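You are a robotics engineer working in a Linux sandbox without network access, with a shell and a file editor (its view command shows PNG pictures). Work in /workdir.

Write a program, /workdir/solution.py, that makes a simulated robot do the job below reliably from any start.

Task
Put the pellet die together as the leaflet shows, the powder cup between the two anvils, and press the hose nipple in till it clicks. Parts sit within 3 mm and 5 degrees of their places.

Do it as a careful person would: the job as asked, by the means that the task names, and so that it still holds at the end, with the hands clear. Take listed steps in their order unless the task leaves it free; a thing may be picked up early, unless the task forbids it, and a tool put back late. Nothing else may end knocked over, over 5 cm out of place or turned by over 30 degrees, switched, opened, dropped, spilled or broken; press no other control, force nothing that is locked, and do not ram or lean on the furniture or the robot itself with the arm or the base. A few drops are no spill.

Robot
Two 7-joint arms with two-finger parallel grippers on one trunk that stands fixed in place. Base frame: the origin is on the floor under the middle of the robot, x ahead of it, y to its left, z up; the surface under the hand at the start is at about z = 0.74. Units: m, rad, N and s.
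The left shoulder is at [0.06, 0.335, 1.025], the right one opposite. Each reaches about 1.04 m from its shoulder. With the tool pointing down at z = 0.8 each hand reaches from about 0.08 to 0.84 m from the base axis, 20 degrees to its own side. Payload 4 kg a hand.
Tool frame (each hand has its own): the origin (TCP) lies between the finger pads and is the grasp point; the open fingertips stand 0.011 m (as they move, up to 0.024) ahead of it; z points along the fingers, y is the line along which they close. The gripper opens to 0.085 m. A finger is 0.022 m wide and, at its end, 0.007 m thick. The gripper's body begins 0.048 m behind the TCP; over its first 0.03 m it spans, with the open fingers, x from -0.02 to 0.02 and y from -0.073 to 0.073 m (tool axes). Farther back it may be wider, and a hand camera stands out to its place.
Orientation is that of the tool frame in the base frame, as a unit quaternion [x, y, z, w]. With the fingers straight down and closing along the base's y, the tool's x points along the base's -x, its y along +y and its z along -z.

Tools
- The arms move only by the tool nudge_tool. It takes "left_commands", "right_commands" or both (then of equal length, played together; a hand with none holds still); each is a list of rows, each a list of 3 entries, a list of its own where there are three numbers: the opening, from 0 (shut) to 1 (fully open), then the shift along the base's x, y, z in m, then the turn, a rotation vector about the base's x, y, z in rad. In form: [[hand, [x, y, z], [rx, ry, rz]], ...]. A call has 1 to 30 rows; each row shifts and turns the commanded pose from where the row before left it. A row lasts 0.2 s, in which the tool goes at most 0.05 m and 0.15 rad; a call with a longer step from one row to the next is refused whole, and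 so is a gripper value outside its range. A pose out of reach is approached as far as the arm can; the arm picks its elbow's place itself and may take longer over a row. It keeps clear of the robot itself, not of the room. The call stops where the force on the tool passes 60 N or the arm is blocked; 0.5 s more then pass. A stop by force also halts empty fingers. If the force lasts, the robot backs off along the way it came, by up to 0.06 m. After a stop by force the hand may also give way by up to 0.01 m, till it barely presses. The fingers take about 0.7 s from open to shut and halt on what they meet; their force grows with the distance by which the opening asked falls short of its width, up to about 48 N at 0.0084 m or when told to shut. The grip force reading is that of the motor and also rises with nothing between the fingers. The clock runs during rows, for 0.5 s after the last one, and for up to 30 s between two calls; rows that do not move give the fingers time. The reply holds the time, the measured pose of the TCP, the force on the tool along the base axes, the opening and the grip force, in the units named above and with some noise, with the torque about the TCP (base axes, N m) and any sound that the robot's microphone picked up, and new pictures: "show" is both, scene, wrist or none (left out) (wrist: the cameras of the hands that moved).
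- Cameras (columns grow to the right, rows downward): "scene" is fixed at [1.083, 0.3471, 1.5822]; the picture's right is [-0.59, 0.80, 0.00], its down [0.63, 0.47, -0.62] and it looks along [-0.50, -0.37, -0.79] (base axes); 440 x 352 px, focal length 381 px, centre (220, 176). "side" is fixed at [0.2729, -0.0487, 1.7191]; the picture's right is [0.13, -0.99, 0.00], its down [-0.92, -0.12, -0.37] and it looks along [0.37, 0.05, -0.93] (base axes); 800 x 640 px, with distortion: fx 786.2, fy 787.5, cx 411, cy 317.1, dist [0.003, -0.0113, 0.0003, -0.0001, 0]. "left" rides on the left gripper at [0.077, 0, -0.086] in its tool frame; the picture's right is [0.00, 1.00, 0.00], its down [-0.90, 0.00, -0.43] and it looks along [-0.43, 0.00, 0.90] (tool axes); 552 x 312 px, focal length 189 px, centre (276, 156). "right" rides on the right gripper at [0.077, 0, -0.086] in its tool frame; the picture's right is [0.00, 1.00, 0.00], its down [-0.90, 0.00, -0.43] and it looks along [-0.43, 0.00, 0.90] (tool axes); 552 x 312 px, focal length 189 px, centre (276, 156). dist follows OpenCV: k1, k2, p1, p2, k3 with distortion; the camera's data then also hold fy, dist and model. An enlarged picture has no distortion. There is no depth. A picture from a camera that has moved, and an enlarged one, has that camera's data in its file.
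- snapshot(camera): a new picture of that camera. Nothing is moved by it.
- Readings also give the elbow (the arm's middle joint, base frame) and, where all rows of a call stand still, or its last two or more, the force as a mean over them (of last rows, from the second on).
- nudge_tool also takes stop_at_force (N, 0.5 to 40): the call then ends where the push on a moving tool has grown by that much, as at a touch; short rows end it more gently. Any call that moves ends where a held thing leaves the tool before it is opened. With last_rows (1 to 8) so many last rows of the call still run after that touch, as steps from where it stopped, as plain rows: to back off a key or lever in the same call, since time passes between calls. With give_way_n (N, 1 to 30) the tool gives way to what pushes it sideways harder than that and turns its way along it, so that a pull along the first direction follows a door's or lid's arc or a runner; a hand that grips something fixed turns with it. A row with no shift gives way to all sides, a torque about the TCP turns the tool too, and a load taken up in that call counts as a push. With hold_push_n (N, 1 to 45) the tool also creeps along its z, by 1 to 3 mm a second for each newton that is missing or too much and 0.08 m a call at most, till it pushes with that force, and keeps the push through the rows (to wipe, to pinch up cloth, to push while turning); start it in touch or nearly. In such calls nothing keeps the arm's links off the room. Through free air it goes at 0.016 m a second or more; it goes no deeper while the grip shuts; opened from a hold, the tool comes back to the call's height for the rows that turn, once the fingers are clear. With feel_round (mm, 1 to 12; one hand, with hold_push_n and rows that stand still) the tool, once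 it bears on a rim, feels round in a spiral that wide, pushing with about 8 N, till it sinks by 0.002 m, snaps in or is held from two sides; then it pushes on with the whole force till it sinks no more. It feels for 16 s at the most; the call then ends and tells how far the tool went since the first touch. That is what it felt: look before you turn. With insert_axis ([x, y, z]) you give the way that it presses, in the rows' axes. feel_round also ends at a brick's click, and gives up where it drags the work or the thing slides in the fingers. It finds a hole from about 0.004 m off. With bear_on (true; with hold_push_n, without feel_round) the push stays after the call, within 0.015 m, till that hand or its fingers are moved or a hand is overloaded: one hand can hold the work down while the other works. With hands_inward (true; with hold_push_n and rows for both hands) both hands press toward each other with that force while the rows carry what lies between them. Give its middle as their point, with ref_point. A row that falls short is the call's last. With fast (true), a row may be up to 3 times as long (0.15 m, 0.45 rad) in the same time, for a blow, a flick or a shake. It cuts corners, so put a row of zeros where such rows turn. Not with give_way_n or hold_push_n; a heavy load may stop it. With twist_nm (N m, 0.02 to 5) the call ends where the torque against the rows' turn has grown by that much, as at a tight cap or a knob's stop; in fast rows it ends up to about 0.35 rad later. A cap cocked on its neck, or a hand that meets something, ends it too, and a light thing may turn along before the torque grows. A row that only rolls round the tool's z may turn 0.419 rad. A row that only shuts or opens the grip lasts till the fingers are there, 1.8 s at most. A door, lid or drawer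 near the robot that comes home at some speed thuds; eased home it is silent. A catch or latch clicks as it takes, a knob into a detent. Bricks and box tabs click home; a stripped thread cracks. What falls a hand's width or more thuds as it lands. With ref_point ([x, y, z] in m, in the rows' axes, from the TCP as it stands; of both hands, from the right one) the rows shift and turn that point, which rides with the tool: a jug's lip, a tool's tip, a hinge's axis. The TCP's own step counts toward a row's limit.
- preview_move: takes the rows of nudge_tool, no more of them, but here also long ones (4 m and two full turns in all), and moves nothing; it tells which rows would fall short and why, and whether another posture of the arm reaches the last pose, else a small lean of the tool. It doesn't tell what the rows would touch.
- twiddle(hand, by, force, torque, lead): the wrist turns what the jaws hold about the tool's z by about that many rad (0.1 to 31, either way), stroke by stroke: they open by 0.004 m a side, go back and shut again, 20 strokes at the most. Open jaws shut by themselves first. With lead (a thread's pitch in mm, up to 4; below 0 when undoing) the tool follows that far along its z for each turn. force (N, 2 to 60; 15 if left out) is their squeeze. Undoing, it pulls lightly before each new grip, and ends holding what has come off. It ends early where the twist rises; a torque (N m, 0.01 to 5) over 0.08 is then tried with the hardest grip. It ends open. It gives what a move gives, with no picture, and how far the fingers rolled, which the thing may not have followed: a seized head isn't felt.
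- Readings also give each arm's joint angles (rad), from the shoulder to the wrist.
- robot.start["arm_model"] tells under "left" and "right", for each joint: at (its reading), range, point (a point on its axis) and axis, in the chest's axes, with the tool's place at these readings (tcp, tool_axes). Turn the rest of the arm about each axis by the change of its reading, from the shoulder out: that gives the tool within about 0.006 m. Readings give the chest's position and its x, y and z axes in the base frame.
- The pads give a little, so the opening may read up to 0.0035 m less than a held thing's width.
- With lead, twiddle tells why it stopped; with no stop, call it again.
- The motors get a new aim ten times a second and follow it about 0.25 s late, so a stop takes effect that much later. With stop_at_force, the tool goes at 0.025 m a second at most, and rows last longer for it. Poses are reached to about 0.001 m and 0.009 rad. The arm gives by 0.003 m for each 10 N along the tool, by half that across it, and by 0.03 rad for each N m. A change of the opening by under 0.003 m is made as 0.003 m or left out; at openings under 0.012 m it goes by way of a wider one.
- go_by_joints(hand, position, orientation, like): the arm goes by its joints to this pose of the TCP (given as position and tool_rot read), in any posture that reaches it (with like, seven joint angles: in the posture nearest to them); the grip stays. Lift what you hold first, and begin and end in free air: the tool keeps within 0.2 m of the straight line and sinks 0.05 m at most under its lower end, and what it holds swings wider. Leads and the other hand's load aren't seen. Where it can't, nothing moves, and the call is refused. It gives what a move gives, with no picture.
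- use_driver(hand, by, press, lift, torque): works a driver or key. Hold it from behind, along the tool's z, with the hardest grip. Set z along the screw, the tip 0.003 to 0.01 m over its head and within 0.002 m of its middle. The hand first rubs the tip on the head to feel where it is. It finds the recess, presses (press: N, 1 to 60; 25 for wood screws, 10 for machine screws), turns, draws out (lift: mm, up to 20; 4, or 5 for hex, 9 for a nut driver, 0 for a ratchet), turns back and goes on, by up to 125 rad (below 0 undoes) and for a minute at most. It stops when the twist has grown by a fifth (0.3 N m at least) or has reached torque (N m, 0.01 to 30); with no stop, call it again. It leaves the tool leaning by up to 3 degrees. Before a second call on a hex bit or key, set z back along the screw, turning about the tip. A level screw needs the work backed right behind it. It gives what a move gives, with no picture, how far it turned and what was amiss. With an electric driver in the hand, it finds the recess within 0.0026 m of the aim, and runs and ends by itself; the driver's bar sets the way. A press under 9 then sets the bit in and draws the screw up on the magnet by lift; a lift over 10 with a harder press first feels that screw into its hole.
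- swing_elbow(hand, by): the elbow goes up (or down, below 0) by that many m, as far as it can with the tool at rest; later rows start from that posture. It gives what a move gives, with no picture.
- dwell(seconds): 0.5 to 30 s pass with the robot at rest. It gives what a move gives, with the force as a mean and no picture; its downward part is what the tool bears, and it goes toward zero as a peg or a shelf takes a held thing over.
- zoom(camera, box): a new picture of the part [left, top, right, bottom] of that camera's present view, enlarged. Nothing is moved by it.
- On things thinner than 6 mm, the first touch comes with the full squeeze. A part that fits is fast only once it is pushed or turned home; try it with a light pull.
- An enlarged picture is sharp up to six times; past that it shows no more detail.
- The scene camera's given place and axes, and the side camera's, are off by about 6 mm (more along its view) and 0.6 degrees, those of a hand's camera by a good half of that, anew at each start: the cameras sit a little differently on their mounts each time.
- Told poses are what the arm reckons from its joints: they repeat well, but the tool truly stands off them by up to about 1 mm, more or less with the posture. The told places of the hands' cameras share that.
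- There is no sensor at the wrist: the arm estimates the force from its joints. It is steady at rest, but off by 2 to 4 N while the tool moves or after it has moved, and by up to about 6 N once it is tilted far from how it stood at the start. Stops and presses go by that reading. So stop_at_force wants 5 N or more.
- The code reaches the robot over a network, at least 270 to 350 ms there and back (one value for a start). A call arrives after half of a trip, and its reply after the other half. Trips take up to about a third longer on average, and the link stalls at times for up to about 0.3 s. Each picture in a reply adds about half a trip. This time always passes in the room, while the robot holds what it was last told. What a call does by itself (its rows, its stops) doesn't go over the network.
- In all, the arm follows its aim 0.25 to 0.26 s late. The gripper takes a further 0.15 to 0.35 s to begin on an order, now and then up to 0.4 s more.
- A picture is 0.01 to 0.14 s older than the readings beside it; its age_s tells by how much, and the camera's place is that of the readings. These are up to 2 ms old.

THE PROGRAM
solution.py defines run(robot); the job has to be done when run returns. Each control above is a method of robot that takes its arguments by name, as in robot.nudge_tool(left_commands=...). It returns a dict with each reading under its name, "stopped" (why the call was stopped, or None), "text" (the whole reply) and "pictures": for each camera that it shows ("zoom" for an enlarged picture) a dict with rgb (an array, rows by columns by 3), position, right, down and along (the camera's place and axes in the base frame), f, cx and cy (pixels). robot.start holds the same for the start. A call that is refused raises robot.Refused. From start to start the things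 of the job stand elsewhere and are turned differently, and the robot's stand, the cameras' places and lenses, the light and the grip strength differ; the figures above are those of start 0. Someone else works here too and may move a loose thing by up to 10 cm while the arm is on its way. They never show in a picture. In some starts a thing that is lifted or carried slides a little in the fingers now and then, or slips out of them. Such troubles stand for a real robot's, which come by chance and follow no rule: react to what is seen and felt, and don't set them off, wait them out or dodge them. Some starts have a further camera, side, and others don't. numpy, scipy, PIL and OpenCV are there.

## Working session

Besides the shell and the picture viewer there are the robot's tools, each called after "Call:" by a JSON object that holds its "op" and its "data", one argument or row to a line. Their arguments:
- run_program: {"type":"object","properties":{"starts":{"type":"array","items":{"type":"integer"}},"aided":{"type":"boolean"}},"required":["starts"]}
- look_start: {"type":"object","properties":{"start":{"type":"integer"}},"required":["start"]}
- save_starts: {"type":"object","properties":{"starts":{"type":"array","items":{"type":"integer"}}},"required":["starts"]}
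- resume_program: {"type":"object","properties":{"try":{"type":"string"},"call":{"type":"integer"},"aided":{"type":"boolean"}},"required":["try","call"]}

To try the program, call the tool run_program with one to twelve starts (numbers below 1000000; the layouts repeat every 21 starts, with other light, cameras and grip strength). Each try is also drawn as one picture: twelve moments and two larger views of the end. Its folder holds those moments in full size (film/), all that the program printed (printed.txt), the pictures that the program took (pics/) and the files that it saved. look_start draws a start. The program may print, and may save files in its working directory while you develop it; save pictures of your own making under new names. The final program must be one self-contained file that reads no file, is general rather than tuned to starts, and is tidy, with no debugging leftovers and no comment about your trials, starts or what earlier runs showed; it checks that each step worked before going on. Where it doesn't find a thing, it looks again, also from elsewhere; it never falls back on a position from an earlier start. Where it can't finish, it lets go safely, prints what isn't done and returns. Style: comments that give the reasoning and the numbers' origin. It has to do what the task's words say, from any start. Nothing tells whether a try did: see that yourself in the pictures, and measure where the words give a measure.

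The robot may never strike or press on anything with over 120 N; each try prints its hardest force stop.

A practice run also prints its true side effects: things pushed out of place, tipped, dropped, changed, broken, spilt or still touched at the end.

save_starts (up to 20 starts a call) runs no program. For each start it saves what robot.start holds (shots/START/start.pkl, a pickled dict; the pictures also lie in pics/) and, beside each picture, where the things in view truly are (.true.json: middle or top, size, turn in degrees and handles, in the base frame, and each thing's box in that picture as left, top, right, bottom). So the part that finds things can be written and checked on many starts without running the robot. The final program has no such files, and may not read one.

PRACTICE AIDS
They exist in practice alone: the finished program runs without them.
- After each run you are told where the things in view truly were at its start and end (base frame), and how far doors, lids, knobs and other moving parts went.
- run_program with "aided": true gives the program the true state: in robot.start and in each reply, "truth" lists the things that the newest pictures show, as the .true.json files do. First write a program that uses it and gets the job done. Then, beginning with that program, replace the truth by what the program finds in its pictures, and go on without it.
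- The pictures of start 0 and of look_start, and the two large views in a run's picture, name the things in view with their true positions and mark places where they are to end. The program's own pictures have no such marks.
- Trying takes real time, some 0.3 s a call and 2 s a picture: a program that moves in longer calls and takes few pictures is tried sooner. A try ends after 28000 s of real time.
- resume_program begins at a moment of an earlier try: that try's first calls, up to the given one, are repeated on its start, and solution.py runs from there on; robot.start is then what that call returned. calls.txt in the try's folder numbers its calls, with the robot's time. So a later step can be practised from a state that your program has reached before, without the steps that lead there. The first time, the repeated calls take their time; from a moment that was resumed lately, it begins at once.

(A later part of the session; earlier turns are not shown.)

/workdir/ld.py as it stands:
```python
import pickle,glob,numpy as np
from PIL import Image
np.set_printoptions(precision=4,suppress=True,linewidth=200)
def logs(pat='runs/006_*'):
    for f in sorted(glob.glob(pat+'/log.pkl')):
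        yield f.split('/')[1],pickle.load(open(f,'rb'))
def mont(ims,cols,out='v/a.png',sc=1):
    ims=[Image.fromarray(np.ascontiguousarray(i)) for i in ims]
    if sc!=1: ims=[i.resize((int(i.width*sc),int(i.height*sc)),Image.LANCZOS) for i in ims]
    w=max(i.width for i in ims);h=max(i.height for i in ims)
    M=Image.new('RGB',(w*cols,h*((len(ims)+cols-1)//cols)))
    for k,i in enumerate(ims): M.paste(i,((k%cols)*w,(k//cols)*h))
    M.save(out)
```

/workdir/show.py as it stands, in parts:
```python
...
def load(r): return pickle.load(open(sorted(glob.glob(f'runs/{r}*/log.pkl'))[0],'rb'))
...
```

Call:
{"op": "run_program", "data": {
  "starts": [124,103,101,104],
  "aided": true
}}

```text
start 124: the program ran to its end; ended at 362 s after 231 calls; force stops 0; side effects: none; picture: runs/041_start124/film.png
truly, at the start (base frame, m): die base middle [0.686, -0.006, 0.758], turned -97.0 degrees; base seal middle [0.656, 0.221, 0.756], turned -72.0 degrees; die sleeve middle [0.554, 0.025, 0.769], turned -112.0 degrees; sealing collar middle [0.705, 0.122, 0.745], turned 89.0 degrees; die anvil middle [0.616, -0.208, 0.753], turned 53.0 degrees; die anvil middle [0.696, -0.287, 0.753], turned -81.0 degrees; garnet powder cup middle [0.631, -0.285, 0.752], turned 41.0 degrees; die plunger middle [0.78, -0.009, 0.765], turned 158.0 degrees; hose nipple middle [0.685, -0.213, 0.77], turned -81.0 degrees; sleeve board middle [0.695, 0.267, 0.747], turned -72.0 degrees; anvil board middle [0.686, -0.253, 0.75], turned -81.0 degrees
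truly, at the end (base frame, m): die base middle [0.686, -0.006, 0.758], turned -97.0 degrees; base seal middle [0.686, -0.006, 0.765], turned -103.0 degrees; die sleeve middle [0.685, -0.006, 0.796], turned -109.0 degrees; sealing collar middle [0.705, 0.122, 0.745], turned 89.0 degrees; die anvil middle [0.685, -0.006, 0.809], turned 68.0 degrees; die anvil middle [0.685, -0.006, 0.783], turned -64.0 degrees; garnet powder cup middle [0.685, -0.006, 0.796], turned 66.0 degrees; die plunger middle [0.78, -0.009, 0.765], turned 158.0 degrees; hose nipple middle [0.68, -0.056, 0.773], turned -66.0 degrees; sleeve board middle [0.695, 0.267, 0.747], turned -72.0 degrees; anvil board middle [0.686, -0.253, 0.75], turned -81.0 degrees
Trying again: the powder cup has slipped out of the fingers.
  lies [('cup', [0.63, -0.285, 0.752], 0)]

start 103: the program ran to its end; ended at 475 s after 294 calls; force stops 0; side effects: none; picture: runs/041_start103/film.png
truly, at the start (base frame, m): die base middle [0.686, -0.006, 0.758], turned -97.0 degrees; base seal middle [0.656, 0.221, 0.756], turned -72.0 degrees; die sleeve middle [0.554, 0.025, 0.769], turned -112.0 degrees; sealing collar middle [0.705, 0.122, 0.745], turned 89.0 degrees; die anvil middle [0.616, -0.208, 0.753], turned 53.0 degrees; die anvil middle [0.696, -0.287, 0.753], turned -81.0 degrees; garnet powder cup middle [0.631, -0.285, 0.752], turned 41.0 degrees; die plunger middle [0.78, -0.009, 0.765], turned 158.0 degrees; hose nipple middle [0.685, -0.213, 0.77], turned -81.0 degrees; sleeve board middle [0.695, 0.267, 0.747], turned -72.0 degrees; anvil board middle [0.686, -0.253, 0.75], turned -81.0 degrees
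truly, at the end (base frame, m): die base middle [0.686, -0.006, 0.758], turned -97.0 degrees; base seal middle [0.686, -0.006, 0.764], turned -86.0 degrees; die sleeve middle [0.686, -0.006, 0.796], turned -108.0 degrees; sealing collar middle [0.705, 0.122, 0.745], turned 89.0 degrees; die anvil middle [0.686, -0.006, 0.809], turned 75.0 degrees; die anvil middle [0.686, -0.006, 0.783], turned -64.0 degrees; garnet powder cup middle [0.685, -0.006, 0.796], turned 42.0 degrees; die plunger middle [0.78, -0.009, 0.765], turned 158.0 degrees; hose nipple middle [0.68, -0.056, 0.773], turned -67.0 degrees; sleeve board middle [0.694, 0.266, 0.747], turned -72.0 degrees; anvil board middle [0.686, -0.253, 0.75], turned -81.0 degrees
Trying again: the base seal has slipped out of the fingers.
  lies [('seal', [0.641, 0.226, 0.753], 11)]
Trying again: the base seal has slipped out of the fingers.
  lies [('seal', [0.473, 0.005, 0.742], 0)]
Trying again: the die anvil is no longer where it was.
  lies [('anvil', [0.661, -0.255, 0.753], 0), ('anvil', [0.696, -0.287, 0.753], 0)]

start 101: the program ran to its end; ended at 375 s after 232 calls; force stops 0; side effects: none; picture: runs/041_start101/film.png
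truly, at the start (base frame, m): die base middle [0.684, 0.068, 0.758], turned -92.0 degrees; base seal middle [0.653, 0.325, 0.756], turned -71.0 degrees; die sleeve middle [0.549, 0.187, 0.769], turned -159.0 degrees; sealing collar middle [0.692, 0.194, 0.745], turned -95.0 degrees; die anvil middle [0.655, -0.108, 0.753], turned -90.0 degrees; die anvil middle [0.715, -0.185, 0.753], turned -90.0 degrees; garnet powder cup middle [0.648, -0.185, 0.752], turned -90.0 degrees; die plunger middle [0.796, -0.008, 0.765], turned -123.0 degrees; hose nipple middle [0.715, -0.11, 0.77], turned -90.0 degrees; anvil board middle [0.71, -0.15, 0.75], turned -90.0 degrees; sleeve board middle [0.692, 0.373, 0.747], turned -71.0 degrees
truly, at the end (base frame, m): die base middle [0.684, 0.068, 0.758], turned -92.0 degrees; base seal middle [0.684, 0.067, 0.764], turned -99.0 degrees; die sleeve middle [0.684, 0.067, 0.796], turned -165.0 degrees; sealing collar middle [0.692, 0.194, 0.745], turned -95.0 degrees; die anvil middle [0.684, 0.067, 0.783], turned -77.0 degrees; die anvil middle [0.684, 0.067, 0.809], turned -74.0 degrees; garnet powder cup middle [0.684, 0.067, 0.796], turned -74.0 degrees; die plunger middle [0.796, -0.008, 0.765], turned -123.0 degrees; hose nipple middle [0.682, 0.018, 0.773], turned -80.0 degrees; sleeve board middle [0.691, 0.373, 0.747], turned -71.0 degrees; anvil board middle [0.71, -0.15, 0.75], turned -90.0 degrees
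Trying again: the fingers did not close on the die anvil alone.
Trying again: the fingers did not close on the die anvil alone.

start 104: the program ran to its end; ended at 291 s after 188 calls; force stops 0; side effects: none; picture: runs/041_start104/film.png
truly, at the start (base frame, m): die base middle [0.687, 0.108, 0.758], turned -86.0 degrees; base seal middle [0.653, 0.327, 0.756], turned -89.0 degrees; die sleeve middle [0.629, 0.43, 0.775], turned -65.0 degrees; sealing collar middle [0.623, 0.224, 0.745], turned 81.0 degrees; die anvil middle [0.661, -0.115, 0.753], turned -85.0 degrees; die anvil middle [0.727, -0.187, 0.753], turned -85.0 degrees; garnet powder cup middle [0.66, -0.192, 0.752], turned -85.0 degrees; die plunger middle [0.581, 0.082, 0.765], turned -127.0 degrees; hose nipple middle [0.721, -0.112, 0.77], turned -85.0 degrees; anvil board middle [0.719, -0.152, 0.75], turned -85.0 degrees
truly, at the end (base frame, m): die base middle [0.687, 0.108, 0.758], turned -86.0 degrees; base seal middle [0.687, 0.108, 0.764], turned -65.0 degrees; die sleeve middle [0.687, 0.108, 0.796], turned -95.0 degrees; sealing collar middle [0.623, 0.224, 0.745], turned 81.0 degrees; die anvil middle [0.687, 0.109, 0.783], turned -60.0 degrees; die anvil middle [0.687, 0.108, 0.809], turned -60.0 degrees; garnet powder cup middle [0.687, 0.109, 0.796], turned -63.0 degrees; die plunger middle [0.581, 0.082, 0.765], turned -127.0 degrees; hose nipple middle [0.69, 0.058, 0.773], turned -71.0 degrees; sleeve board middle [0.704, 0.36, 0.747], turned -89.0 degrees; anvil board middle [0.719, -0.152, 0.75], turned -85.0 degrees
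Trying again: the right hand was held up on its way.
```

```bash
cd /workdir && cp main.py solution.py && ./lg 041_start101 | grep -B16 -A3 "did not close" | grep -E "MEAS|PLAN|>>|ask26|saf" | cut -c1-170
```

```text
#125 MEAS inspect anvil NO sup 0.21 top [0.6864 0.0639 0.7957] d [ 2.9 -4.3  6.8] lean 19.8 err [  4.   -5.7 -36.9] tt 20
#126 MEAS inspect base NO sup 0.17 top [0.6872 0.0614 0.7752] d [ 3.7 -6.9  0.3] lean 0.0 err [ 3.2 -6.6 -0.8] tt 0
#128 MEAS inspect anvil ok sup 0.62 top [0.6816 0.0704 0.836 ] d [-1.9  2.1  4.1] lean 21.6 err [-0.8  0.4  3.5] tt 20
PLAN die anvil left [-51.  16.]  
#130 MEAS aim_at anvil ok sup 0.70 top [0.6829 0.0687 0.8419] d [ 1.2 -1.7  5.9] lean 5.4 err [-0.5  0.6  8.9] tt 20
#132 MEAS aim_at anvil ok sup 0.65 top [0.6857 0.0651 0.8408] d [ 2.8 -3.6 -1.1] lean 1.0 err [ 1.7 -2.8  7.8] tt 20
#133 t205.4 l n6 ask44.0 {'saf': 8} [0.6851 0.0663 0.8588] F [-0.5 0.0 -0.6] o 0.0441 g 0.0 
#134 t206.9 l n1 ask26.0  [0.685 0.0663 0.859] F [-0.5 -0.1 -0.5] o 0.0258 g 0.1 
>> Trying again: the fingers did not close on the die anvil alone.
#137 MEAS inspect anvil NO sup 0.19 top [0.6865 0.064  0.7942] d [ 3.  -4.3  5.3] lean 17.5 err [  3.8  -5.6 -38.5] tt 20
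#138 MEAS inspect base NO sup 0.13 top [0.6873 0.0614 0.7728] d [ 3.8 -6.9 -2.1] lean 0.0 err [ 3.3 -6.6 -3.2] tt 0
#140 MEAS inspect anvil ok sup 0.61 top [0.6818 0.0709 0.836 ] d [-1.6  2.7  4.1] lean 22.0 err [-0.6  0.9  3.5] tt 20
PLAN die anvil right [96. 20.]  
#143 MEAS aim_at anvil ok sup 0.70 top [0.6835 0.0682 0.8415] d [ 1.6 -2.8  5.5] lean 3.7 err [-0.1  0.2  8.5] tt 20
#145 MEAS aim_at anvil ok sup 0.65 top [0.6823 0.0716 0.8395] d [-1.2  3.5 -2. ] lean 0.8 err [-1.6  3.6  6.5] tt 20
#146 t230.0 r n6 ask44.0 {'saf': 8} [0.683 0.0695 0.8582] F [0.1 0.4 -0.1] o 0.0445 g 0.0 
#147 t231.6 r n1 ask26.0  [0.6839 0.0689 0.8586] F [1.8 -0.2 0.4] o 0.0255 g 1.1 
>> Trying again: the fingers did not close on the die anvil alone.
#150 MEAS inspect anvil NO sup 0.18 top [0.6883 0.0656 0.7944] d [ 4.8 -2.7  5.5] lean 13.1 err [  5.9  -3.8 -38.4] tt 20
#151 MEAS inspect base NO sup 0.15 top [0.6904 0.0651 0.7798] d [ 6.9 -3.1  4.9] lean 0.0 err [ 6.4 -2.9  3.8] tt 0
```

```bash
cd /workdir && diff main_v9.py main.py | grep '^>' | cut -c3- ; python -m pyflakes main.py 2>/dev/null; cmp main.py solution.py && grep -n -i -E "open\(|pickle|truth|debug|start [0-9]|trial" solution.py
```

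```text
    @property
    def rim(self):
        """The part by its outer circle alone, with its colour taken a few pixels inside that."""
        return replace(self, rings=self.rings[:1], face=self.radius - 0.0008)

        # A lone circle could as well be a larger one farther off, as the sleeve's rim has the outline of a collar 12 mm
        # over its seat. So there the colour has to be right too.
        return [fit for fit in fits if fit.support > POSSIBLE and fit.bottom > floor
                and (len(fit.kind.rings) > 1 or colour_fits(view, fit))]
        # It may be cocked, in the fingers or on an edge: try 7, 15 and, if that may be, 23 degrees to all sides.
        for slope in np.vstack([0.13 * circle(6), 0.26 * circle(10), 0.42 * circle(12)][:3 if lean > 0.25 else 2]):
    def push(self, force, stroke=STILL, **options):
        """Press straight down for two seconds, shifting by the stroke meanwhile."""
        self.send([(np.divide(stroke, 10), STILL)] * 10, hold_push_n=force, insert_axis=[0, 0, -1], **options)
    def floats(self, thing, margin=0.013):
        """Whether a fit hangs in the air, as it does where the plunger's top or the collar's hole passes for an anvil.

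        The margin allows for the seal's rests, the nipple's socket and the 5 mm that a survey may be off in height.
        """
        ground = PORT.height if apart(thing.middle, self.centre) < 0.08 else BOARD
        return thing.bottom > TABLE + ground + margin

        """Whether a fit is a real part. Not if it is faint, lies on nothing, or has eluded the fingers many times."""
        if thing.lying and (self.floats(thing, 0.01) or len(self.failed(thing)) > 3):
            return False
                if self.missing(kind) and (seen := self.examine(guess, 0.012, 0.022)) and not self.floats(seen):
            if not seen or self.floats(seen) and not self.floats(guess):
    def press_point(self, guess):
        """The middle of the part's top and, if it is a disc that hangs askew in the sleeve, the way to its high side.

        From above, a lean looks like its mirror image. But the top then also juts 1 to 3 mm toward the low side.
        """
        view = self.hand.look(guess)
        seen = measure(view, guess, deep=0.004)
        if seen and seen.kind in (ANVIL, CUP):
            mouth = measure(view, replace(self.seat(SLEEVE_STEP), kind=SLEEVE.rim), lean=0.01)
            if mouth and seen.top[2] > mouth.top[2] and apart(seen.top, mouth.top) > 0.0007:
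                return seen.top, unit((mouth.top - seen.top) * [1, 1, 0])
        return (seen or guess).top, np.zeros(3)

        # A disc that hangs askew wedges under a straight push. So its high side is pressed, and stroked outward.
        point, uphill = self.press_point(seen)
        pose = Pose(point + 0.005 * uphill - rotation.apply([0, 0, fingertip(hand.asked)]), rotation)
        above = pose.shifted((max(self.seat(step.guide).top[2] - point[2], 0) + 0.009) * UP)
                hand.push(force, 0.004 * uphill, give_way_n=3)  # giving way keeps the push from dragging the base
            seat.kind = kind.rim
            seen = hand.measure(perched.raised(-0.006), sideways=0.012, deep=deep, lean=0.3)
```

Call:
{"op": "run_program", "data": {
  "starts": [133,134,135,136,137,138,139,140,141,142,143,144]
}}

```text
start 133: the program ran to its end; ended at 359 s after 229 calls; force stops 0; side effects: none; picture: runs/042_start133/film.png
truly, at the start (base frame, m): die base middle [0.679, 0.026, 0.758], turned -106.0 degrees; base seal middle [0.614, 0.281, 0.756], turned -99.0 degrees; die sleeve middle [0.797, 0.15, 0.769], turned -65.0 degrees; sealing collar middle [0.789, 0.39, 0.745], turned 142.0 degrees; die anvil middle [0.651, -0.171, 0.753], turned 59.0 degrees; die anvil middle [0.715, -0.235, 0.753], turned -90.0 degrees; garnet powder cup middle [0.648, -0.235, 0.752], turned -90.0 degrees; die plunger middle [0.527, -0.193, 0.765], turned -160.0 degrees; hose nipple middle [0.715, -0.16, 0.77], turned -90.0 degrees; anvil board middle [0.71, -0.2, 0.75], turned -90.0 degrees; sleeve board middle [0.671, 0.304, 0.747], turned -99.0 degrees
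truly, at the end (base frame, m): die base middle [0.679, 0.026, 0.758], turned -106.0 degrees; base seal middle [0.679, 0.026, 0.764], turned -131.0 degrees; die sleeve middle [0.679, 0.026, 0.796], turned -71.0 degrees; sealing collar middle [0.678, 0.025, 0.83], turned 109.0 degrees; die anvil middle [0.679, 0.026, 0.783], turned 73.0 degrees; die anvil middle [0.679, 0.026, 0.809], turned -67.0 degrees; garnet powder cup middle [0.679, 0.025, 0.796], turned -70.0 degrees; die plunger middle [0.678, 0.025, 0.841], turned -137.0 degrees; hose nipple middle [0.665, -0.022, 0.773], turned -79.0 degrees; sleeve board middle [0.673, 0.306, 0.747], turned -99.0 degrees; anvil board middle [0.71, -0.2, 0.75], turned -90.0 degrees
Trying again: the die sleeve is no longer where it was.

start 134: the program ran to its end; ended at 365 s after 227 calls; force stops 0; side effects: none; picture: runs/042_start134/film.png
truly, at the start (base frame, m): die base middle [0.655, -0.011, 0.758], turned -61.0 degrees; base seal middle [0.674, 0.196, 0.756], turned -96.0 degrees; die sleeve middle [0.538, 0.119, 0.769], turned 159.0 degrees; sealing collar middle [0.787, 0.369, 0.745], turned -87.0 degrees; die anvil middle [0.639, -0.191, 0.753], turned -152.0 degrees; die anvil middle [0.7, -0.287, 0.753], turned -95.0 degrees; garnet powder cup middle [0.633, -0.282, 0.752], turned -95.0 degrees; die plunger middle [0.779, -0.025, 0.765], turned -60.0 degrees; hose nipple middle [0.706, -0.212, 0.77], turned -95.0 degrees; anvil board middle [0.698, -0.252, 0.75], turned -95.0 degrees; sleeve board middle [0.729, 0.223, 0.747], turned -96.0 degrees
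truly, at the end (base frame, m): die base middle [0.655, -0.011, 0.758], turned -61.0 degrees; base seal middle [0.655, -0.01, 0.764], turned -134.0 degrees; die sleeve middle [0.655, -0.011, 0.796], turned 153.0 degrees; sealing collar middle [0.655, -0.011, 0.83], turned -120.0 degrees; die anvil middle [0.655, -0.011, 0.809], turned -135.0 degrees; die anvil middle [0.655, -0.011, 0.783], turned -72.0 degrees; garnet powder cup middle [0.655, -0.011, 0.796], turned -71.0 degrees; die plunger middle [0.655, -0.011, 0.841], turned -55.0 degrees; hose nipple middle [0.68, -0.054, 0.773], turned -82.0 degrees; anvil board middle [0.698, -0.252, 0.75], turned -95.0 degrees; sleeve board middle [0.729, 0.223, 0.747], turned -96.0 degrees

start 135: the program ran to its end; ended at 447 s after 290 calls; force stops 0; side effects: none; picture: runs/042_start135/film.png
truly, at the start (base frame, m): die base middle [0.685, 0.053, 0.758], turned -93.0 degrees; base seal middle [0.648, 0.254, 0.756], turned -91.0 degrees; die sleeve middle [0.778, 0.234, 0.775], turned -133.0 degrees; sealing collar middle [0.616, 0.43, 0.745], turned 13.0 degrees; die anvil middle [0.644, -0.154, 0.753], turned 92.0 degrees; die anvil middle [0.697, -0.236, 0.753], turned -84.0 degrees; garnet powder cup middle [0.631, -0.243, 0.752], turned -84.0 degrees; die plunger middle [0.784, -0.246, 0.771], turned -100.0 degrees; hose nipple middle [0.689, -0.161, 0.77], turned -84.0 degrees; sleeve board middle [0.701, 0.285, 0.747], turned -91.0 degrees; anvil board middle [0.689, -0.201, 0.75], turned -84.0 degrees
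truly, at the end (base frame, m): die base middle [0.685, 0.053, 0.758], turned -93.0 degrees; base seal middle [0.685, 0.053, 0.764], turned -129.0 degrees; die sleeve middle [0.684, 0.053, 0.796], turned -148.0 degrees; sealing collar middle [0.683, 0.053, 0.83], turned 11.0 degrees; die anvil middle [0.684, 0.054, 0.783], turned 101.0 degrees; die anvil middle [0.684, 0.053, 0.809], turned -62.0 degrees; garnet powder cup middle [0.684, 0.053, 0.796], turned -3.0 degrees; die plunger middle [0.684, 0.053, 0.841], turned -75.0 degrees; hose nipple middle [0.682, 0.003, 0.773], turned -70.0 degrees; sleeve board middle [0.7, 0.284, 0.747], turned -91.0 degrees; anvil board middle [0.689, -0.201, 0.75], turned -84.0 degrees
Trying again: the powder cup has slipped out of the fingers.
Trying again: the die anvil has slipped out of the fingers.
Trying again: the die anvil is no longer where it was.
Trying again: the sealing collar has slipped out of the fingers.

start 136: the program ran to its end; ended at 365 s after 230 calls; force stops 0; side effects: none; picture: runs/042_start136/film.png
truly, at the start (base frame, m): die base middle [0.694, 0.143, 0.758], turned -88.0 degrees; base seal middle [0.632, 0.377, 0.756], turned -88.0 degrees; die sleeve middle [0.797, 0.102, 0.769], turned 41.0 degrees; sealing collar middle [0.556, 0.239, 0.745], turned -87.0 degrees; die anvil middle [0.655, -0.058, 0.753], turned -90.0 degrees; die anvil middle [0.715, -0.135, 0.753], turned -90.0 degrees; garnet powder cup middle [0.648, -0.135, 0.752], turned -90.0 degrees; die plunger middle [0.577, -0.255, 0.765], turned 145.0 degrees; hose nipple middle [0.715, -0.06, 0.77], turned -90.0 degrees; sleeve board middle [0.683, 0.411, 0.747], turned -88.0 degrees; anvil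 board middle [0.71, -0.1, 0.75], turned -90.0 degrees
truly, at the end (base frame, m): die base middle [0.693, 0.143, 0.758], turned -87.0 degrees; base seal middle [0.693, 0.143, 0.764], turned -122.0 degrees; die sleeve middle [0.693, 0.143, 0.796], turned 39.0 degrees; sealing collar middle [0.693, 0.142, 0.83], turned -93.0 degrees; die anvil middle [0.694, 0.143, 0.783], turned -68.0 degrees; die anvil middle [0.694, 0.143, 0.809], turned -71.0 degrees; garnet powder cup middle [0.693, 0.143, 0.796], turned -72.0 degrees; die plunger middle [0.693, 0.142, 0.841], turned 176.0 degrees; hose nipple middle [0.695, 0.093, 0.773], turned -80.0 degrees; sleeve board middle [0.681, 0.409, 0.747], turned -89.0 degrees; anvil board middle [0.71, -0.1, 0.75], turned -90.0 degrees
Trying again: the die sleeve is no longer where it was.

start 137: the program ran to its end; ended at 742 s after 429 calls; force stops 0; side effects: none; picture: runs/042_start137/film.png
truly, at the start (base frame, m): die base middle [0.696, -0.016, 0.758], turned -68.0 degrees; base seal middle [0.618, 0.162, 0.756], turned -96.0 degrees; die sleeve middle [0.67, 0.333, 0.769], turned 34.0 degrees; sealing collar middle [0.898, 0.23, 0.745], turned 21.0 degrees; die anvil middle [0.645, -0.257, 0.753], turned -96.0 degrees; die anvil middle [0.697, -0.339, 0.753], turned -96.0 degrees; garnet powder cup middle [0.63, -0.332, 0.752], turned -96.0 degrees; die plunger middle [0.722, -0.169, 0.765], turned 14.0 degrees; hose nipple middle [0.704, -0.265, 0.77], turned -96.0 degrees; sleeve board middle [0.673, 0.188, 0.747], turned -96.0 degrees; anvil board middle [0.695, -0.304, 0.75], turned -96.0 degrees
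truly, at the end (base frame, m): die base middle [0.696, -0.016, 0.758], turned -68.0 degrees; base seal middle [0.696, -0.015, 0.764], turned -122.0 degrees; die sleeve middle [0.696, -0.015, 0.796], turned 5.0 degrees; sealing collar middle [0.697, -0.015, 0.83], turned 0.0 degrees; die anvil middle [0.696, -0.016, 0.783], turned -85.0 degrees; die anvil middle [0.696, -0.016, 0.809], turned -63.0 degrees; garnet powder cup middle [0.696, -0.015, 0.796], turned -60.0 degrees; die plunger middle [0.697, -0.015, 0.841], turned -25.0 degrees; hose nipple middle [0.715, -0.062, 0.773], turned -81.0 degrees; anvil board middle [0.695, -0.304, 0.75], turned -96.0 degrees; sleeve board middle [0.673, 0.188, 0.747], turned -96.0 degrees
Trying again: the powder cup has slipped out of the fingers.
Trying again: the powder cup is no longer where it was.
Trying again: the die plunger has slipped out of the fingers.

start 138: the program ran to its end; ended at 347 s after 225 calls; force stops 0; side effects: none; picture: runs/042_start138/film.png
truly, at the start (base frame, m): die base middle [0.686, 0.066, 0.758], turned -98.0 degrees; base seal middle [0.661, 0.314, 0.756], turned -100.0 degrees; die sleeve middle [0.557, 0.181, 0.769], turned 107.0 degrees; sealing collar middle [0.75, 0.372, 0.751], turned 30.0 degrees; die anvil middle [0.647, -0.1, 0.753], turned -70.0 degrees; die anvil middle [0.699, -0.189, 0.753], turned -90.0 degrees; garnet powder cup middle [0.649, -0.183, 0.752], turned 83.0 degrees; die plunger middle [0.892, -0.19, 0.765], turned 107.0 degrees; hose nipple middle [0.699, -0.114, 0.77], turned -90.0 degrees; sleeve board middle [0.718, 0.336, 0.747], turned -100.0 degrees; anvil board middle [0.694, -0.154, 0.75], turned -90.0 degrees
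truly, at the end (base frame, m): die base middle [0.686, 0.066, 0.758], turned -98.0 degrees; base seal middle [0.686, 0.066, 0.764], turned -131.0 degrees; die sleeve middle [0.686, 0.066, 0.796], turned 100.0 degrees; sealing collar middle [0.686, 0.066, 0.83], turned 3.0 degrees; die anvil middle [0.686, 0.066, 0.783], turned -56.0 degrees; die anvil middle [0.687, 0.066, 0.809], turned -76.0 degrees; garnet powder cup middle [0.686, 0.066, 0.796], turned 108.0 degrees; die plunger middle [0.686, 0.066, 0.841], turned 129.0 degrees; hose nipple middle [0.679, 0.016, 0.773], turned -80.0 degrees; sleeve board middle [0.718, 0.335, 0.747], turned -100.0 degrees; anvil board middle [0.694, -0.154, 0.75], turned -90.0 degrees

start 139: the program ran to its end; ended at 522 s after 339 calls; force stops 0; side effects: none; picture: runs/042_start139/film.png
truly, at the start (base frame, m): die base middle [0.663, 0.069, 0.758], turned -97.0 degrees; base seal middle [0.642, 0.319, 0.756], turned -86.0 degrees; die sleeve middle [0.784, 0.153, 0.769], turned -110.0 degrees; sealing collar middle [0.684, 0.218, 0.745], turned 48.0 degrees; die anvil middle [0.669, -0.097, 0.753], turned 14.0 degrees; die anvil middle [0.715, -0.185, 0.753], turned -90.0 degrees; garnet powder cup middle [0.648, -0.185, 0.752], turned -90.0 degrees; die plunger middle [0.61, -0.036, 0.765], turned -1.0 degrees; hose nipple middle [0.715, -0.11, 0.77], turned -90.0 degrees; sleeve board middle [0.692, 0.354, 0.747], turned -86.0 degrees; anvil board middle [0.71, -0.15, 0.75], turned -90.0 degrees
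truly, at the end (base frame, m): die base middle [0.663, 0.069, 0.758], turned -97.0 degrees; base seal middle [0.663, 0.069, 0.764], turned -127.0 degrees; die sleeve middle [0.663, 0.069, 0.796], turned -119.0 degrees; sealing collar middle [0.664, 0.069, 0.83], turned 28.0 degrees; die anvil middle [0.663, 0.069, 0.783], turned -16.0 degrees; die anvil middle [0.663, 0.069, 0.809], turned -94.0 degrees; garnet powder cup middle [0.664, 0.07, 0.796], turned -72.0 degrees; die plunger middle [0.664, 0.069, 0.841], turned 4.0 degrees; hose nipple middle [0.657, 0.02, 0.773], turned -75.0 degrees; sleeve board middle [0.692, 0.352, 0.747], turned -86.0 degrees; anvil board middle [0.71, -0.15, 0.75], turned -90.0 degrees
Trying again: the die anvil has slipped out of the fingers.
Trying again: the die anvil has slipped out of the fingers.
Trying again: the die anvil is no longer where it was.
Trying again: the die anvil has slipped out of the fingers.
Trying again: the die anvil has slipped out of the fingers.
Trying again: the die anvil has slipped out of the fingers.

start 140: the program ran to its end; ended at 403 s after 246 calls; force stops 0; side effects: none; picture: runs/042_start140/film.png
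truly, at the start (base frame, m): die base middle [0.669, -0.036, 0.758], turned -105.0 degrees; base seal middle [0.658, 0.158, 0.756], turned -90.0 degrees; die sleeve middle [0.712, 0.285, 0.772], turned 113.0 degrees; sealing collar middle [0.548, 0.186, 0.745], turned 136.0 degrees; die anvil middle [0.655, -0.258, 0.753], turned -90.0 degrees; die anvil middle [0.715, -0.335, 0.753], turned -90.0 degrees; garnet powder cup middle [0.65, -0.352, 0.752], turned 134.0 degrees; die plunger middle [0.784, -0.159, 0.765], turned -27.0 degrees; hose nipple middle [0.715, -0.26, 0.77], turned -90.0 degrees; sleeve board middle [0.71, 0.19, 0.747], turned -90.0 degrees; anvil board middle [0.71, -0.3, 0.75], turned -90.0 degrees
truly, at the end (base frame, m): die base middle [0.669, -0.036, 0.758], turned -105.0 degrees; base seal middle [0.669, -0.036, 0.764], turned -113.0 degrees; die sleeve middle [0.669, -0.036, 0.796], turned 86.0 degrees; sealing collar middle [0.668, -0.037, 0.83], turned 122.0 degrees; die anvil middle [0.669, -0.036, 0.783], turned -67.0 degrees; die anvil middle [0.668, -0.037, 0.809], turned -64.0 degrees; garnet powder cup middle [0.669, -0.036, 0.796], turned 162.0 degrees; die plunger middle [0.668, -0.036, 0.841], turned -14.0 degrees; hose nipple middle [0.656, -0.085, 0.773], turned -76.0 degrees; anvil board middle [0.71, -0.3, 0.75], turned -90.0 degrees; sleeve board middle [0.71, 0.189, 0.747], turned -90.0 degrees

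start 141: the program ran to its end; ended at 359 s after 230 calls; force stops 0; side effects: none; picture: runs/042_start141/film.png
truly, at the start (base frame, m): die base middle [0.707, 0.111, 0.758], turned -128.0 degrees; base seal middle [0.67, 0.299, 0.756], turned -82.0 degrees; die sleeve middle [0.5, 0.261, 0.769], turned 112.0 degrees; sealing collar middle [0.801, 0.391, 0.751], turned 122.0 degrees; die anvil middle [0.655, -0.108, 0.753], turned -90.0 degrees; die anvil middle [0.715, -0.185, 0.753], turned -90.0 degrees; garnet powder cup middle [0.666, -0.178, 0.752], turned -108.0 degrees; die plunger middle [0.687, -0.277, 0.765], turned 172.0 degrees; hose nipple middle [0.715, -0.11, 0.77], turned -90.0 degrees; anvil board middle [0.71, -0.15, 0.75], turned -90.0 degrees; sleeve board middle [0.717, 0.337, 0.747], turned -82.0 degrees
truly, at the end (base frame, m): die base middle [0.707, 0.111, 0.758], turned -128.0 degrees; base seal middle [0.707, 0.111, 0.764], turned -110.0 degrees; die sleeve middle [0.707, 0.111, 0.796], turned 103.0 degrees; sealing collar middle [0.707, 0.111, 0.83], turned 98.0 degrees; die anvil middle [0.707, 0.112, 0.783], turned -74.0 degrees; die anvil middle [0.707, 0.112, 0.809], turned -71.0 degrees; garnet powder cup middle [0.707, 0.112, 0.796], turned -92.0 degrees; die plunger middle [0.707, 0.111, 0.841], turned -159.0 degrees; hose nipple middle [0.676, 0.071, 0.773], turned -75.0 degrees; sleeve board middle [0.717, 0.337, 0.747], turned -82.0 degrees; anvil board middle [0.71, -0.15, 0.75], turned -90.0 degrees

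start 142: the program ran to its end; ended at 351 s after 227 calls; force stops 0; side effects: none; picture: runs/042_start142/film.png
truly, at the start (base frame, m): die base middle [0.7, 0.084, 0.758], turned -92.0 degrees; base seal middle [0.662, 0.308, 0.756], turned -88.0 degrees; die sleeve middle [0.597, 0.207, 0.769], turned -17.0 degrees; sealing collar middle [0.577, 0.478, 0.745], turned -74.0 degrees; die anvil middle [0.651, -0.105, 0.753], turned -96.0 degrees; die anvil middle [0.703, -0.188, 0.753], turned -96.0 degrees; garnet powder cup middle [0.636, -0.181, 0.752], turned -96.0 degrees; die plunger middle [0.797, -0.024, 0.765], turned 0.0 degrees; hose nipple middle [0.711, -0.114, 0.77], turned -96.0 degrees; anvil board middle [0.702, -0.153, 0.75], turned -96.0 degrees; sleeve board middle [0.713, 0.342, 0.747], turned -88.0 degrees
truly, at the end (base frame, m): die base middle [0.7, 0.084, 0.758], turned -92.0 degrees; base seal middle [0.701, 0.084, 0.764], turned -124.0 degrees; die sleeve middle [0.701, 0.084, 0.796], turned -26.0 degrees; sealing collar middle [0.701, 0.083, 0.83], turned -117.0 degrees; die anvil middle [0.701, 0.084, 0.783], turned -76.0 degrees; die anvil middle [0.701, 0.083, 0.809], turned -74.0 degrees; garnet powder cup middle [0.701, 0.084, 0.796], turned -72.0 degrees; die plunger middle [0.701, 0.084, 0.841], turned 11.0 degrees; hose nipple middle [0.699, 0.034, 0.773], turned -80.0 degrees; sleeve board middle [0.711, 0.339, 0.747], turned -88.0 degrees; anvil board middle [0.702, -0.153, 0.75], turned -96.0 degrees
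Trying again: the sealing collar is no longer where it was.

start 143: the program ran to its end; ended at 377 s after 242 calls; force stops 0; side effects: none; picture: runs/042_start143/film.png
truly, at the start (base frame, m): die base middle [0.684, 0.068, 0.758], turned -92.0 degrees; base seal middle [0.653, 0.325, 0.756], turned -71.0 degrees; die sleeve middle [0.549, 0.187, 0.769], turned -159.0 degrees; sealing collar middle [0.692, 0.194, 0.745], turned -95.0 degrees; die anvil middle [0.655, -0.108, 0.753], turned -90.0 degrees; die anvil middle [0.715, -0.185, 0.753], turned -90.0 degrees; garnet powder cup middle [0.648, -0.185, 0.752], turned -90.0 degrees; die plunger middle [0.796, -0.008, 0.765], turned -123.0 degrees; hose nipple middle [0.715, -0.11, 0.77], turned -90.0 degrees; sleeve board middle [0.692, 0.373, 0.747], turned -71.0 degrees; anvil board middle [0.71, -0.15, 0.75], turned -90.0 degrees
truly, at the end (base frame, m): die base middle [0.684, 0.068, 0.758], turned -92.0 degrees; base seal middle [0.684, 0.067, 0.764], turned -66.0 degrees; die sleeve middle [0.684, 0.068, 0.796], turned -166.0 degrees; sealing collar middle [0.685, 0.069, 0.83], turned -105.0 degrees; die anvil middle [0.684, 0.068, 0.783], turned -78.0 degrees; die anvil middle [0.684, 0.068, 0.809], turned -76.0 degrees; garnet powder cup middle [0.685, 0.068, 0.796], turned -77.0 degrees; die plunger middle [0.684, 0.068, 0.841], turned -121.0 degrees; hose nipple middle [0.682, 0.018, 0.773], turned -79.0 degrees; sleeve board middle [0.692, 0.373, 0.747], turned -71.0 degrees; anvil board middle [0.71, -0.15, 0.75], turned -90.0 degrees

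start 144: the program ran to its end; ended at 335 s after 218 calls; force stops 0; side effects: none; picture: runs/042_start144/film.png
truly, at the start (base frame, m): die base middle [0.683, 0.065, 0.758], turned -100.0 degrees; base seal middle [0.641, 0.3, 0.756], turned -91.0 degrees; die sleeve middle [0.681, 0.204, 0.769], turned -89.0 degrees; sealing collar middle [0.725, 0.493, 0.745], turned -60.0 degrees; die anvil middle [0.655, -0.108, 0.753], turned -90.0 degrees; die anvil middle [0.715, -0.185, 0.753], turned -90.0 degrees; garnet powder cup middle [0.636, -0.197, 0.752], turned 77.0 degrees; die plunger middle [0.856, -0.239, 0.765], turned -36.0 degrees; hose nipple middle [0.715, -0.11, 0.77], turned -90.0 degrees; sleeve board middle [0.694, 0.331, 0.747], turned -91.0 degrees; anvil board middle [0.71, -0.15, 0.75], turned -90.0 degrees
truly, at the end (base frame, m): die base middle [0.683, 0.065, 0.758], turned -100.0 degrees; base seal middle [0.684, 0.064, 0.764], turned -126.0 degrees; die sleeve middle [0.683, 0.064, 0.796], turned -101.0 degrees; sealing collar middle [0.683, 0.064, 0.83], turned -98.0 degrees; die anvil middle [0.683, 0.065, 0.783], turned -78.0 degrees; die anvil middle [0.683, 0.064, 0.809], turned -78.0 degrees; garnet powder cup middle [0.683, 0.064, 0.796], turned 96.0 degrees; die plunger middle [0.683, 0.065, 0.841], turned -10.0 degrees; hose nipple middle [0.675, 0.015, 0.773], turned -80.0 degrees; sleeve board middle [0.69, 0.329, 0.747], turned -91.0 degrees; anvil board middle [0.71, -0.15, 0.75], turned -90.0 degrees
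```

View /workdir/runs/042_start137/film.png

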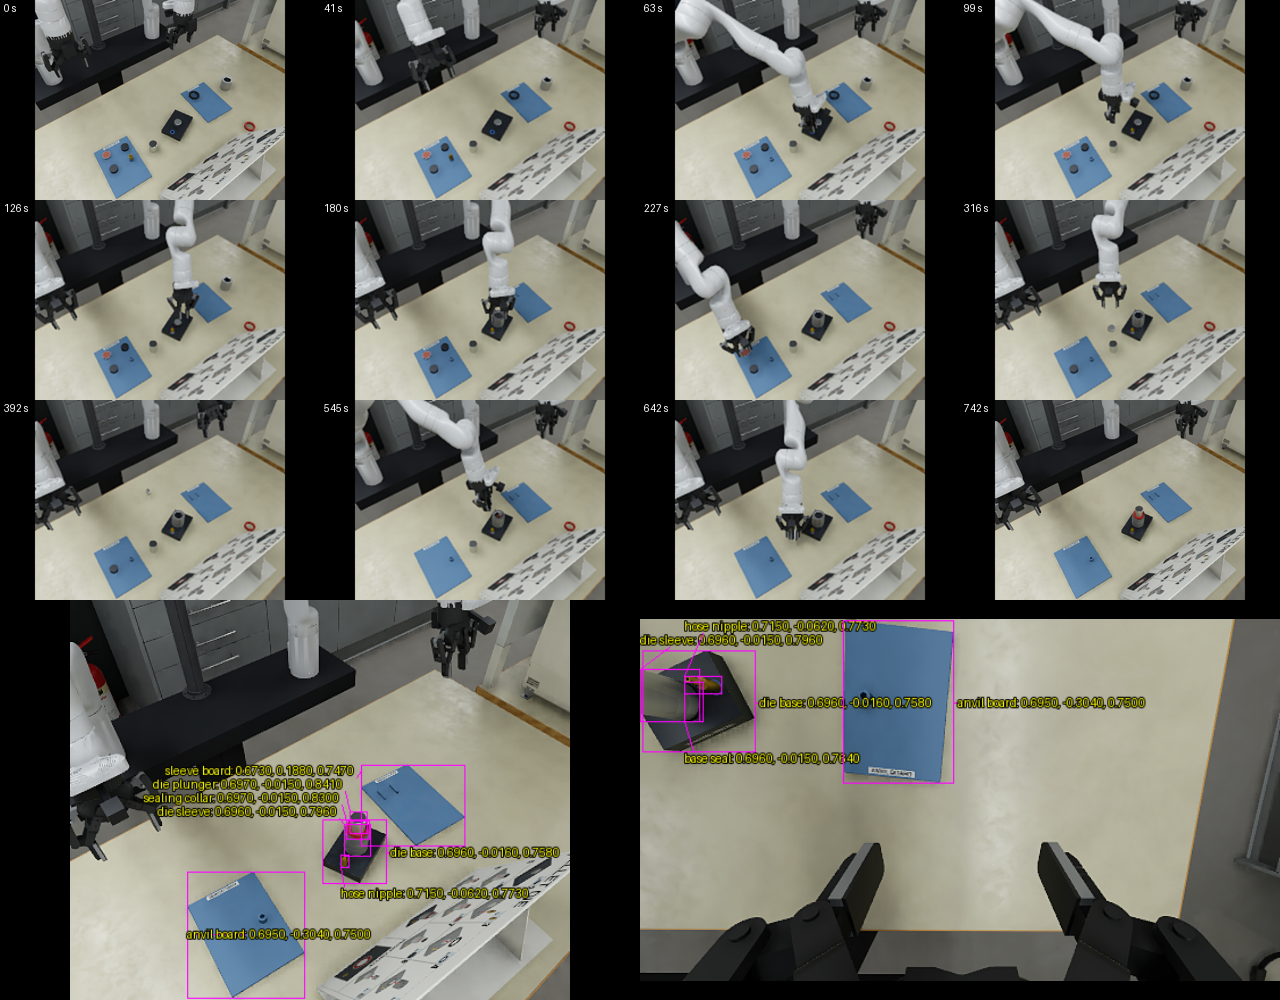

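```bash
cd /workdir && cat > cups.py <<'E'
# the last picture of each try in which the camera looks down the bore at something red
import sys,json,re,cv2
from ld import *
ims=[]
for d in sorted(glob.glob(f'runs/{sys.argv[1]}_*')):
    best=None
    for f in sorted(glob.glob(d+'/pics/*_zoom.png')):
        j=json.load(open(f[:-3]+'json')); im=np.array(Image.open(f).convert('RGB')); h,w=im.shape[:2]
        c=np.median(im[h//2-25:h//2+25,w//2-25:w//2+25].reshape(-1,3),0)
        if c[0]>1.35*c[1]+3 and c[1]<1.5*c[2]+3 and j['position'][2]>0.96 and j['f']>600: best=(f,im)
    f,im=best; im=np.clip(255*(im/255.)**0.6,0,255).astype(np.uint8)[:,100:450].copy()
    cv2.putText(im,d[-3:]+' #'+f.split('/')[-1][:3],(4,22),0,.7,(255,0,255),2); ims.append(im)
mont(ims,6,'v/a.png',0.6)
E
python cups.py 042
```

```text
(no output)
```

View /workdir/v/a.png

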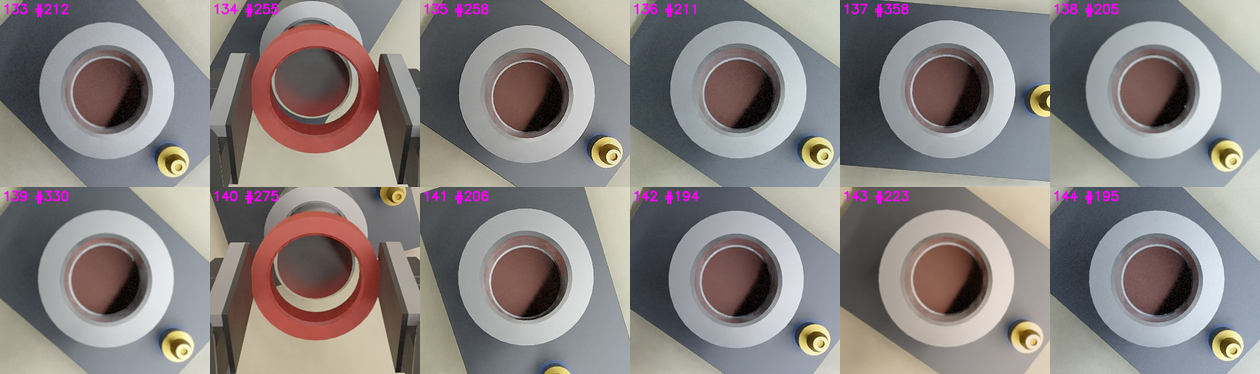

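```bash
cd /workdir && cmp solution.py main_v11.py && wc -l solution.py && python3 -m py_compile solution.py && ls && ls -d runs/* 2>/dev/null | tail -5; ls -d */042* 2>/dev/null
```

```text
1400 solution.py
__pycache__
aid.py
bias.py
c89.py
cal.pkl
cal.py
ccol.py
chk.py
cl.py
cups.py
dev.py
e1.py
e2.py
ed.py
ev.py
ev2.py
exs.py
fin
fs.py
fs2.py
fs3.pkl
fs3.py
fs4.py
fs5.py
fs6.py
icol.pkl
icol.py
ik.py
ld.py
lg
lib0.py
log.txt
lst.py
lst2.py
main.py
main_old.py
main_v10.py
main_v11.py
main_v2.py
main_v3.py
main_v4.py
main_v5.py
main_v6.py
main_v7.py
main_v8.py
main_v9.py
mont.py
pics
rechk.py
rp.py
rp2.py
rp3.py
runs
sany.py
scen1.py
scen2.py
scen3.py
scen4.py
scen5.py
scen6.py
scen6b.py
scen6c.py
scen7.py
shots
show.py
solution.py
start0
t1.py
t10.py
t11.py
t12.pkl
t12.py
t13.py
t2.py
t3.py
t4.py
t5.py
t6.py
t7.py
t8.py
t9.py
v
vis.py
runs/042_start140
runs/042_start141
runs/042_start142
runs/042_start143
runs/042_start144
runs/042_start133
runs/042_start134
runs/042_start135
runs/042_start136
runs/042_start137
runs/042_start138
runs/042_start139
runs/042_start140
runs/042_start141
runs/042_start142
runs/042_start143
runs/042_start144
```

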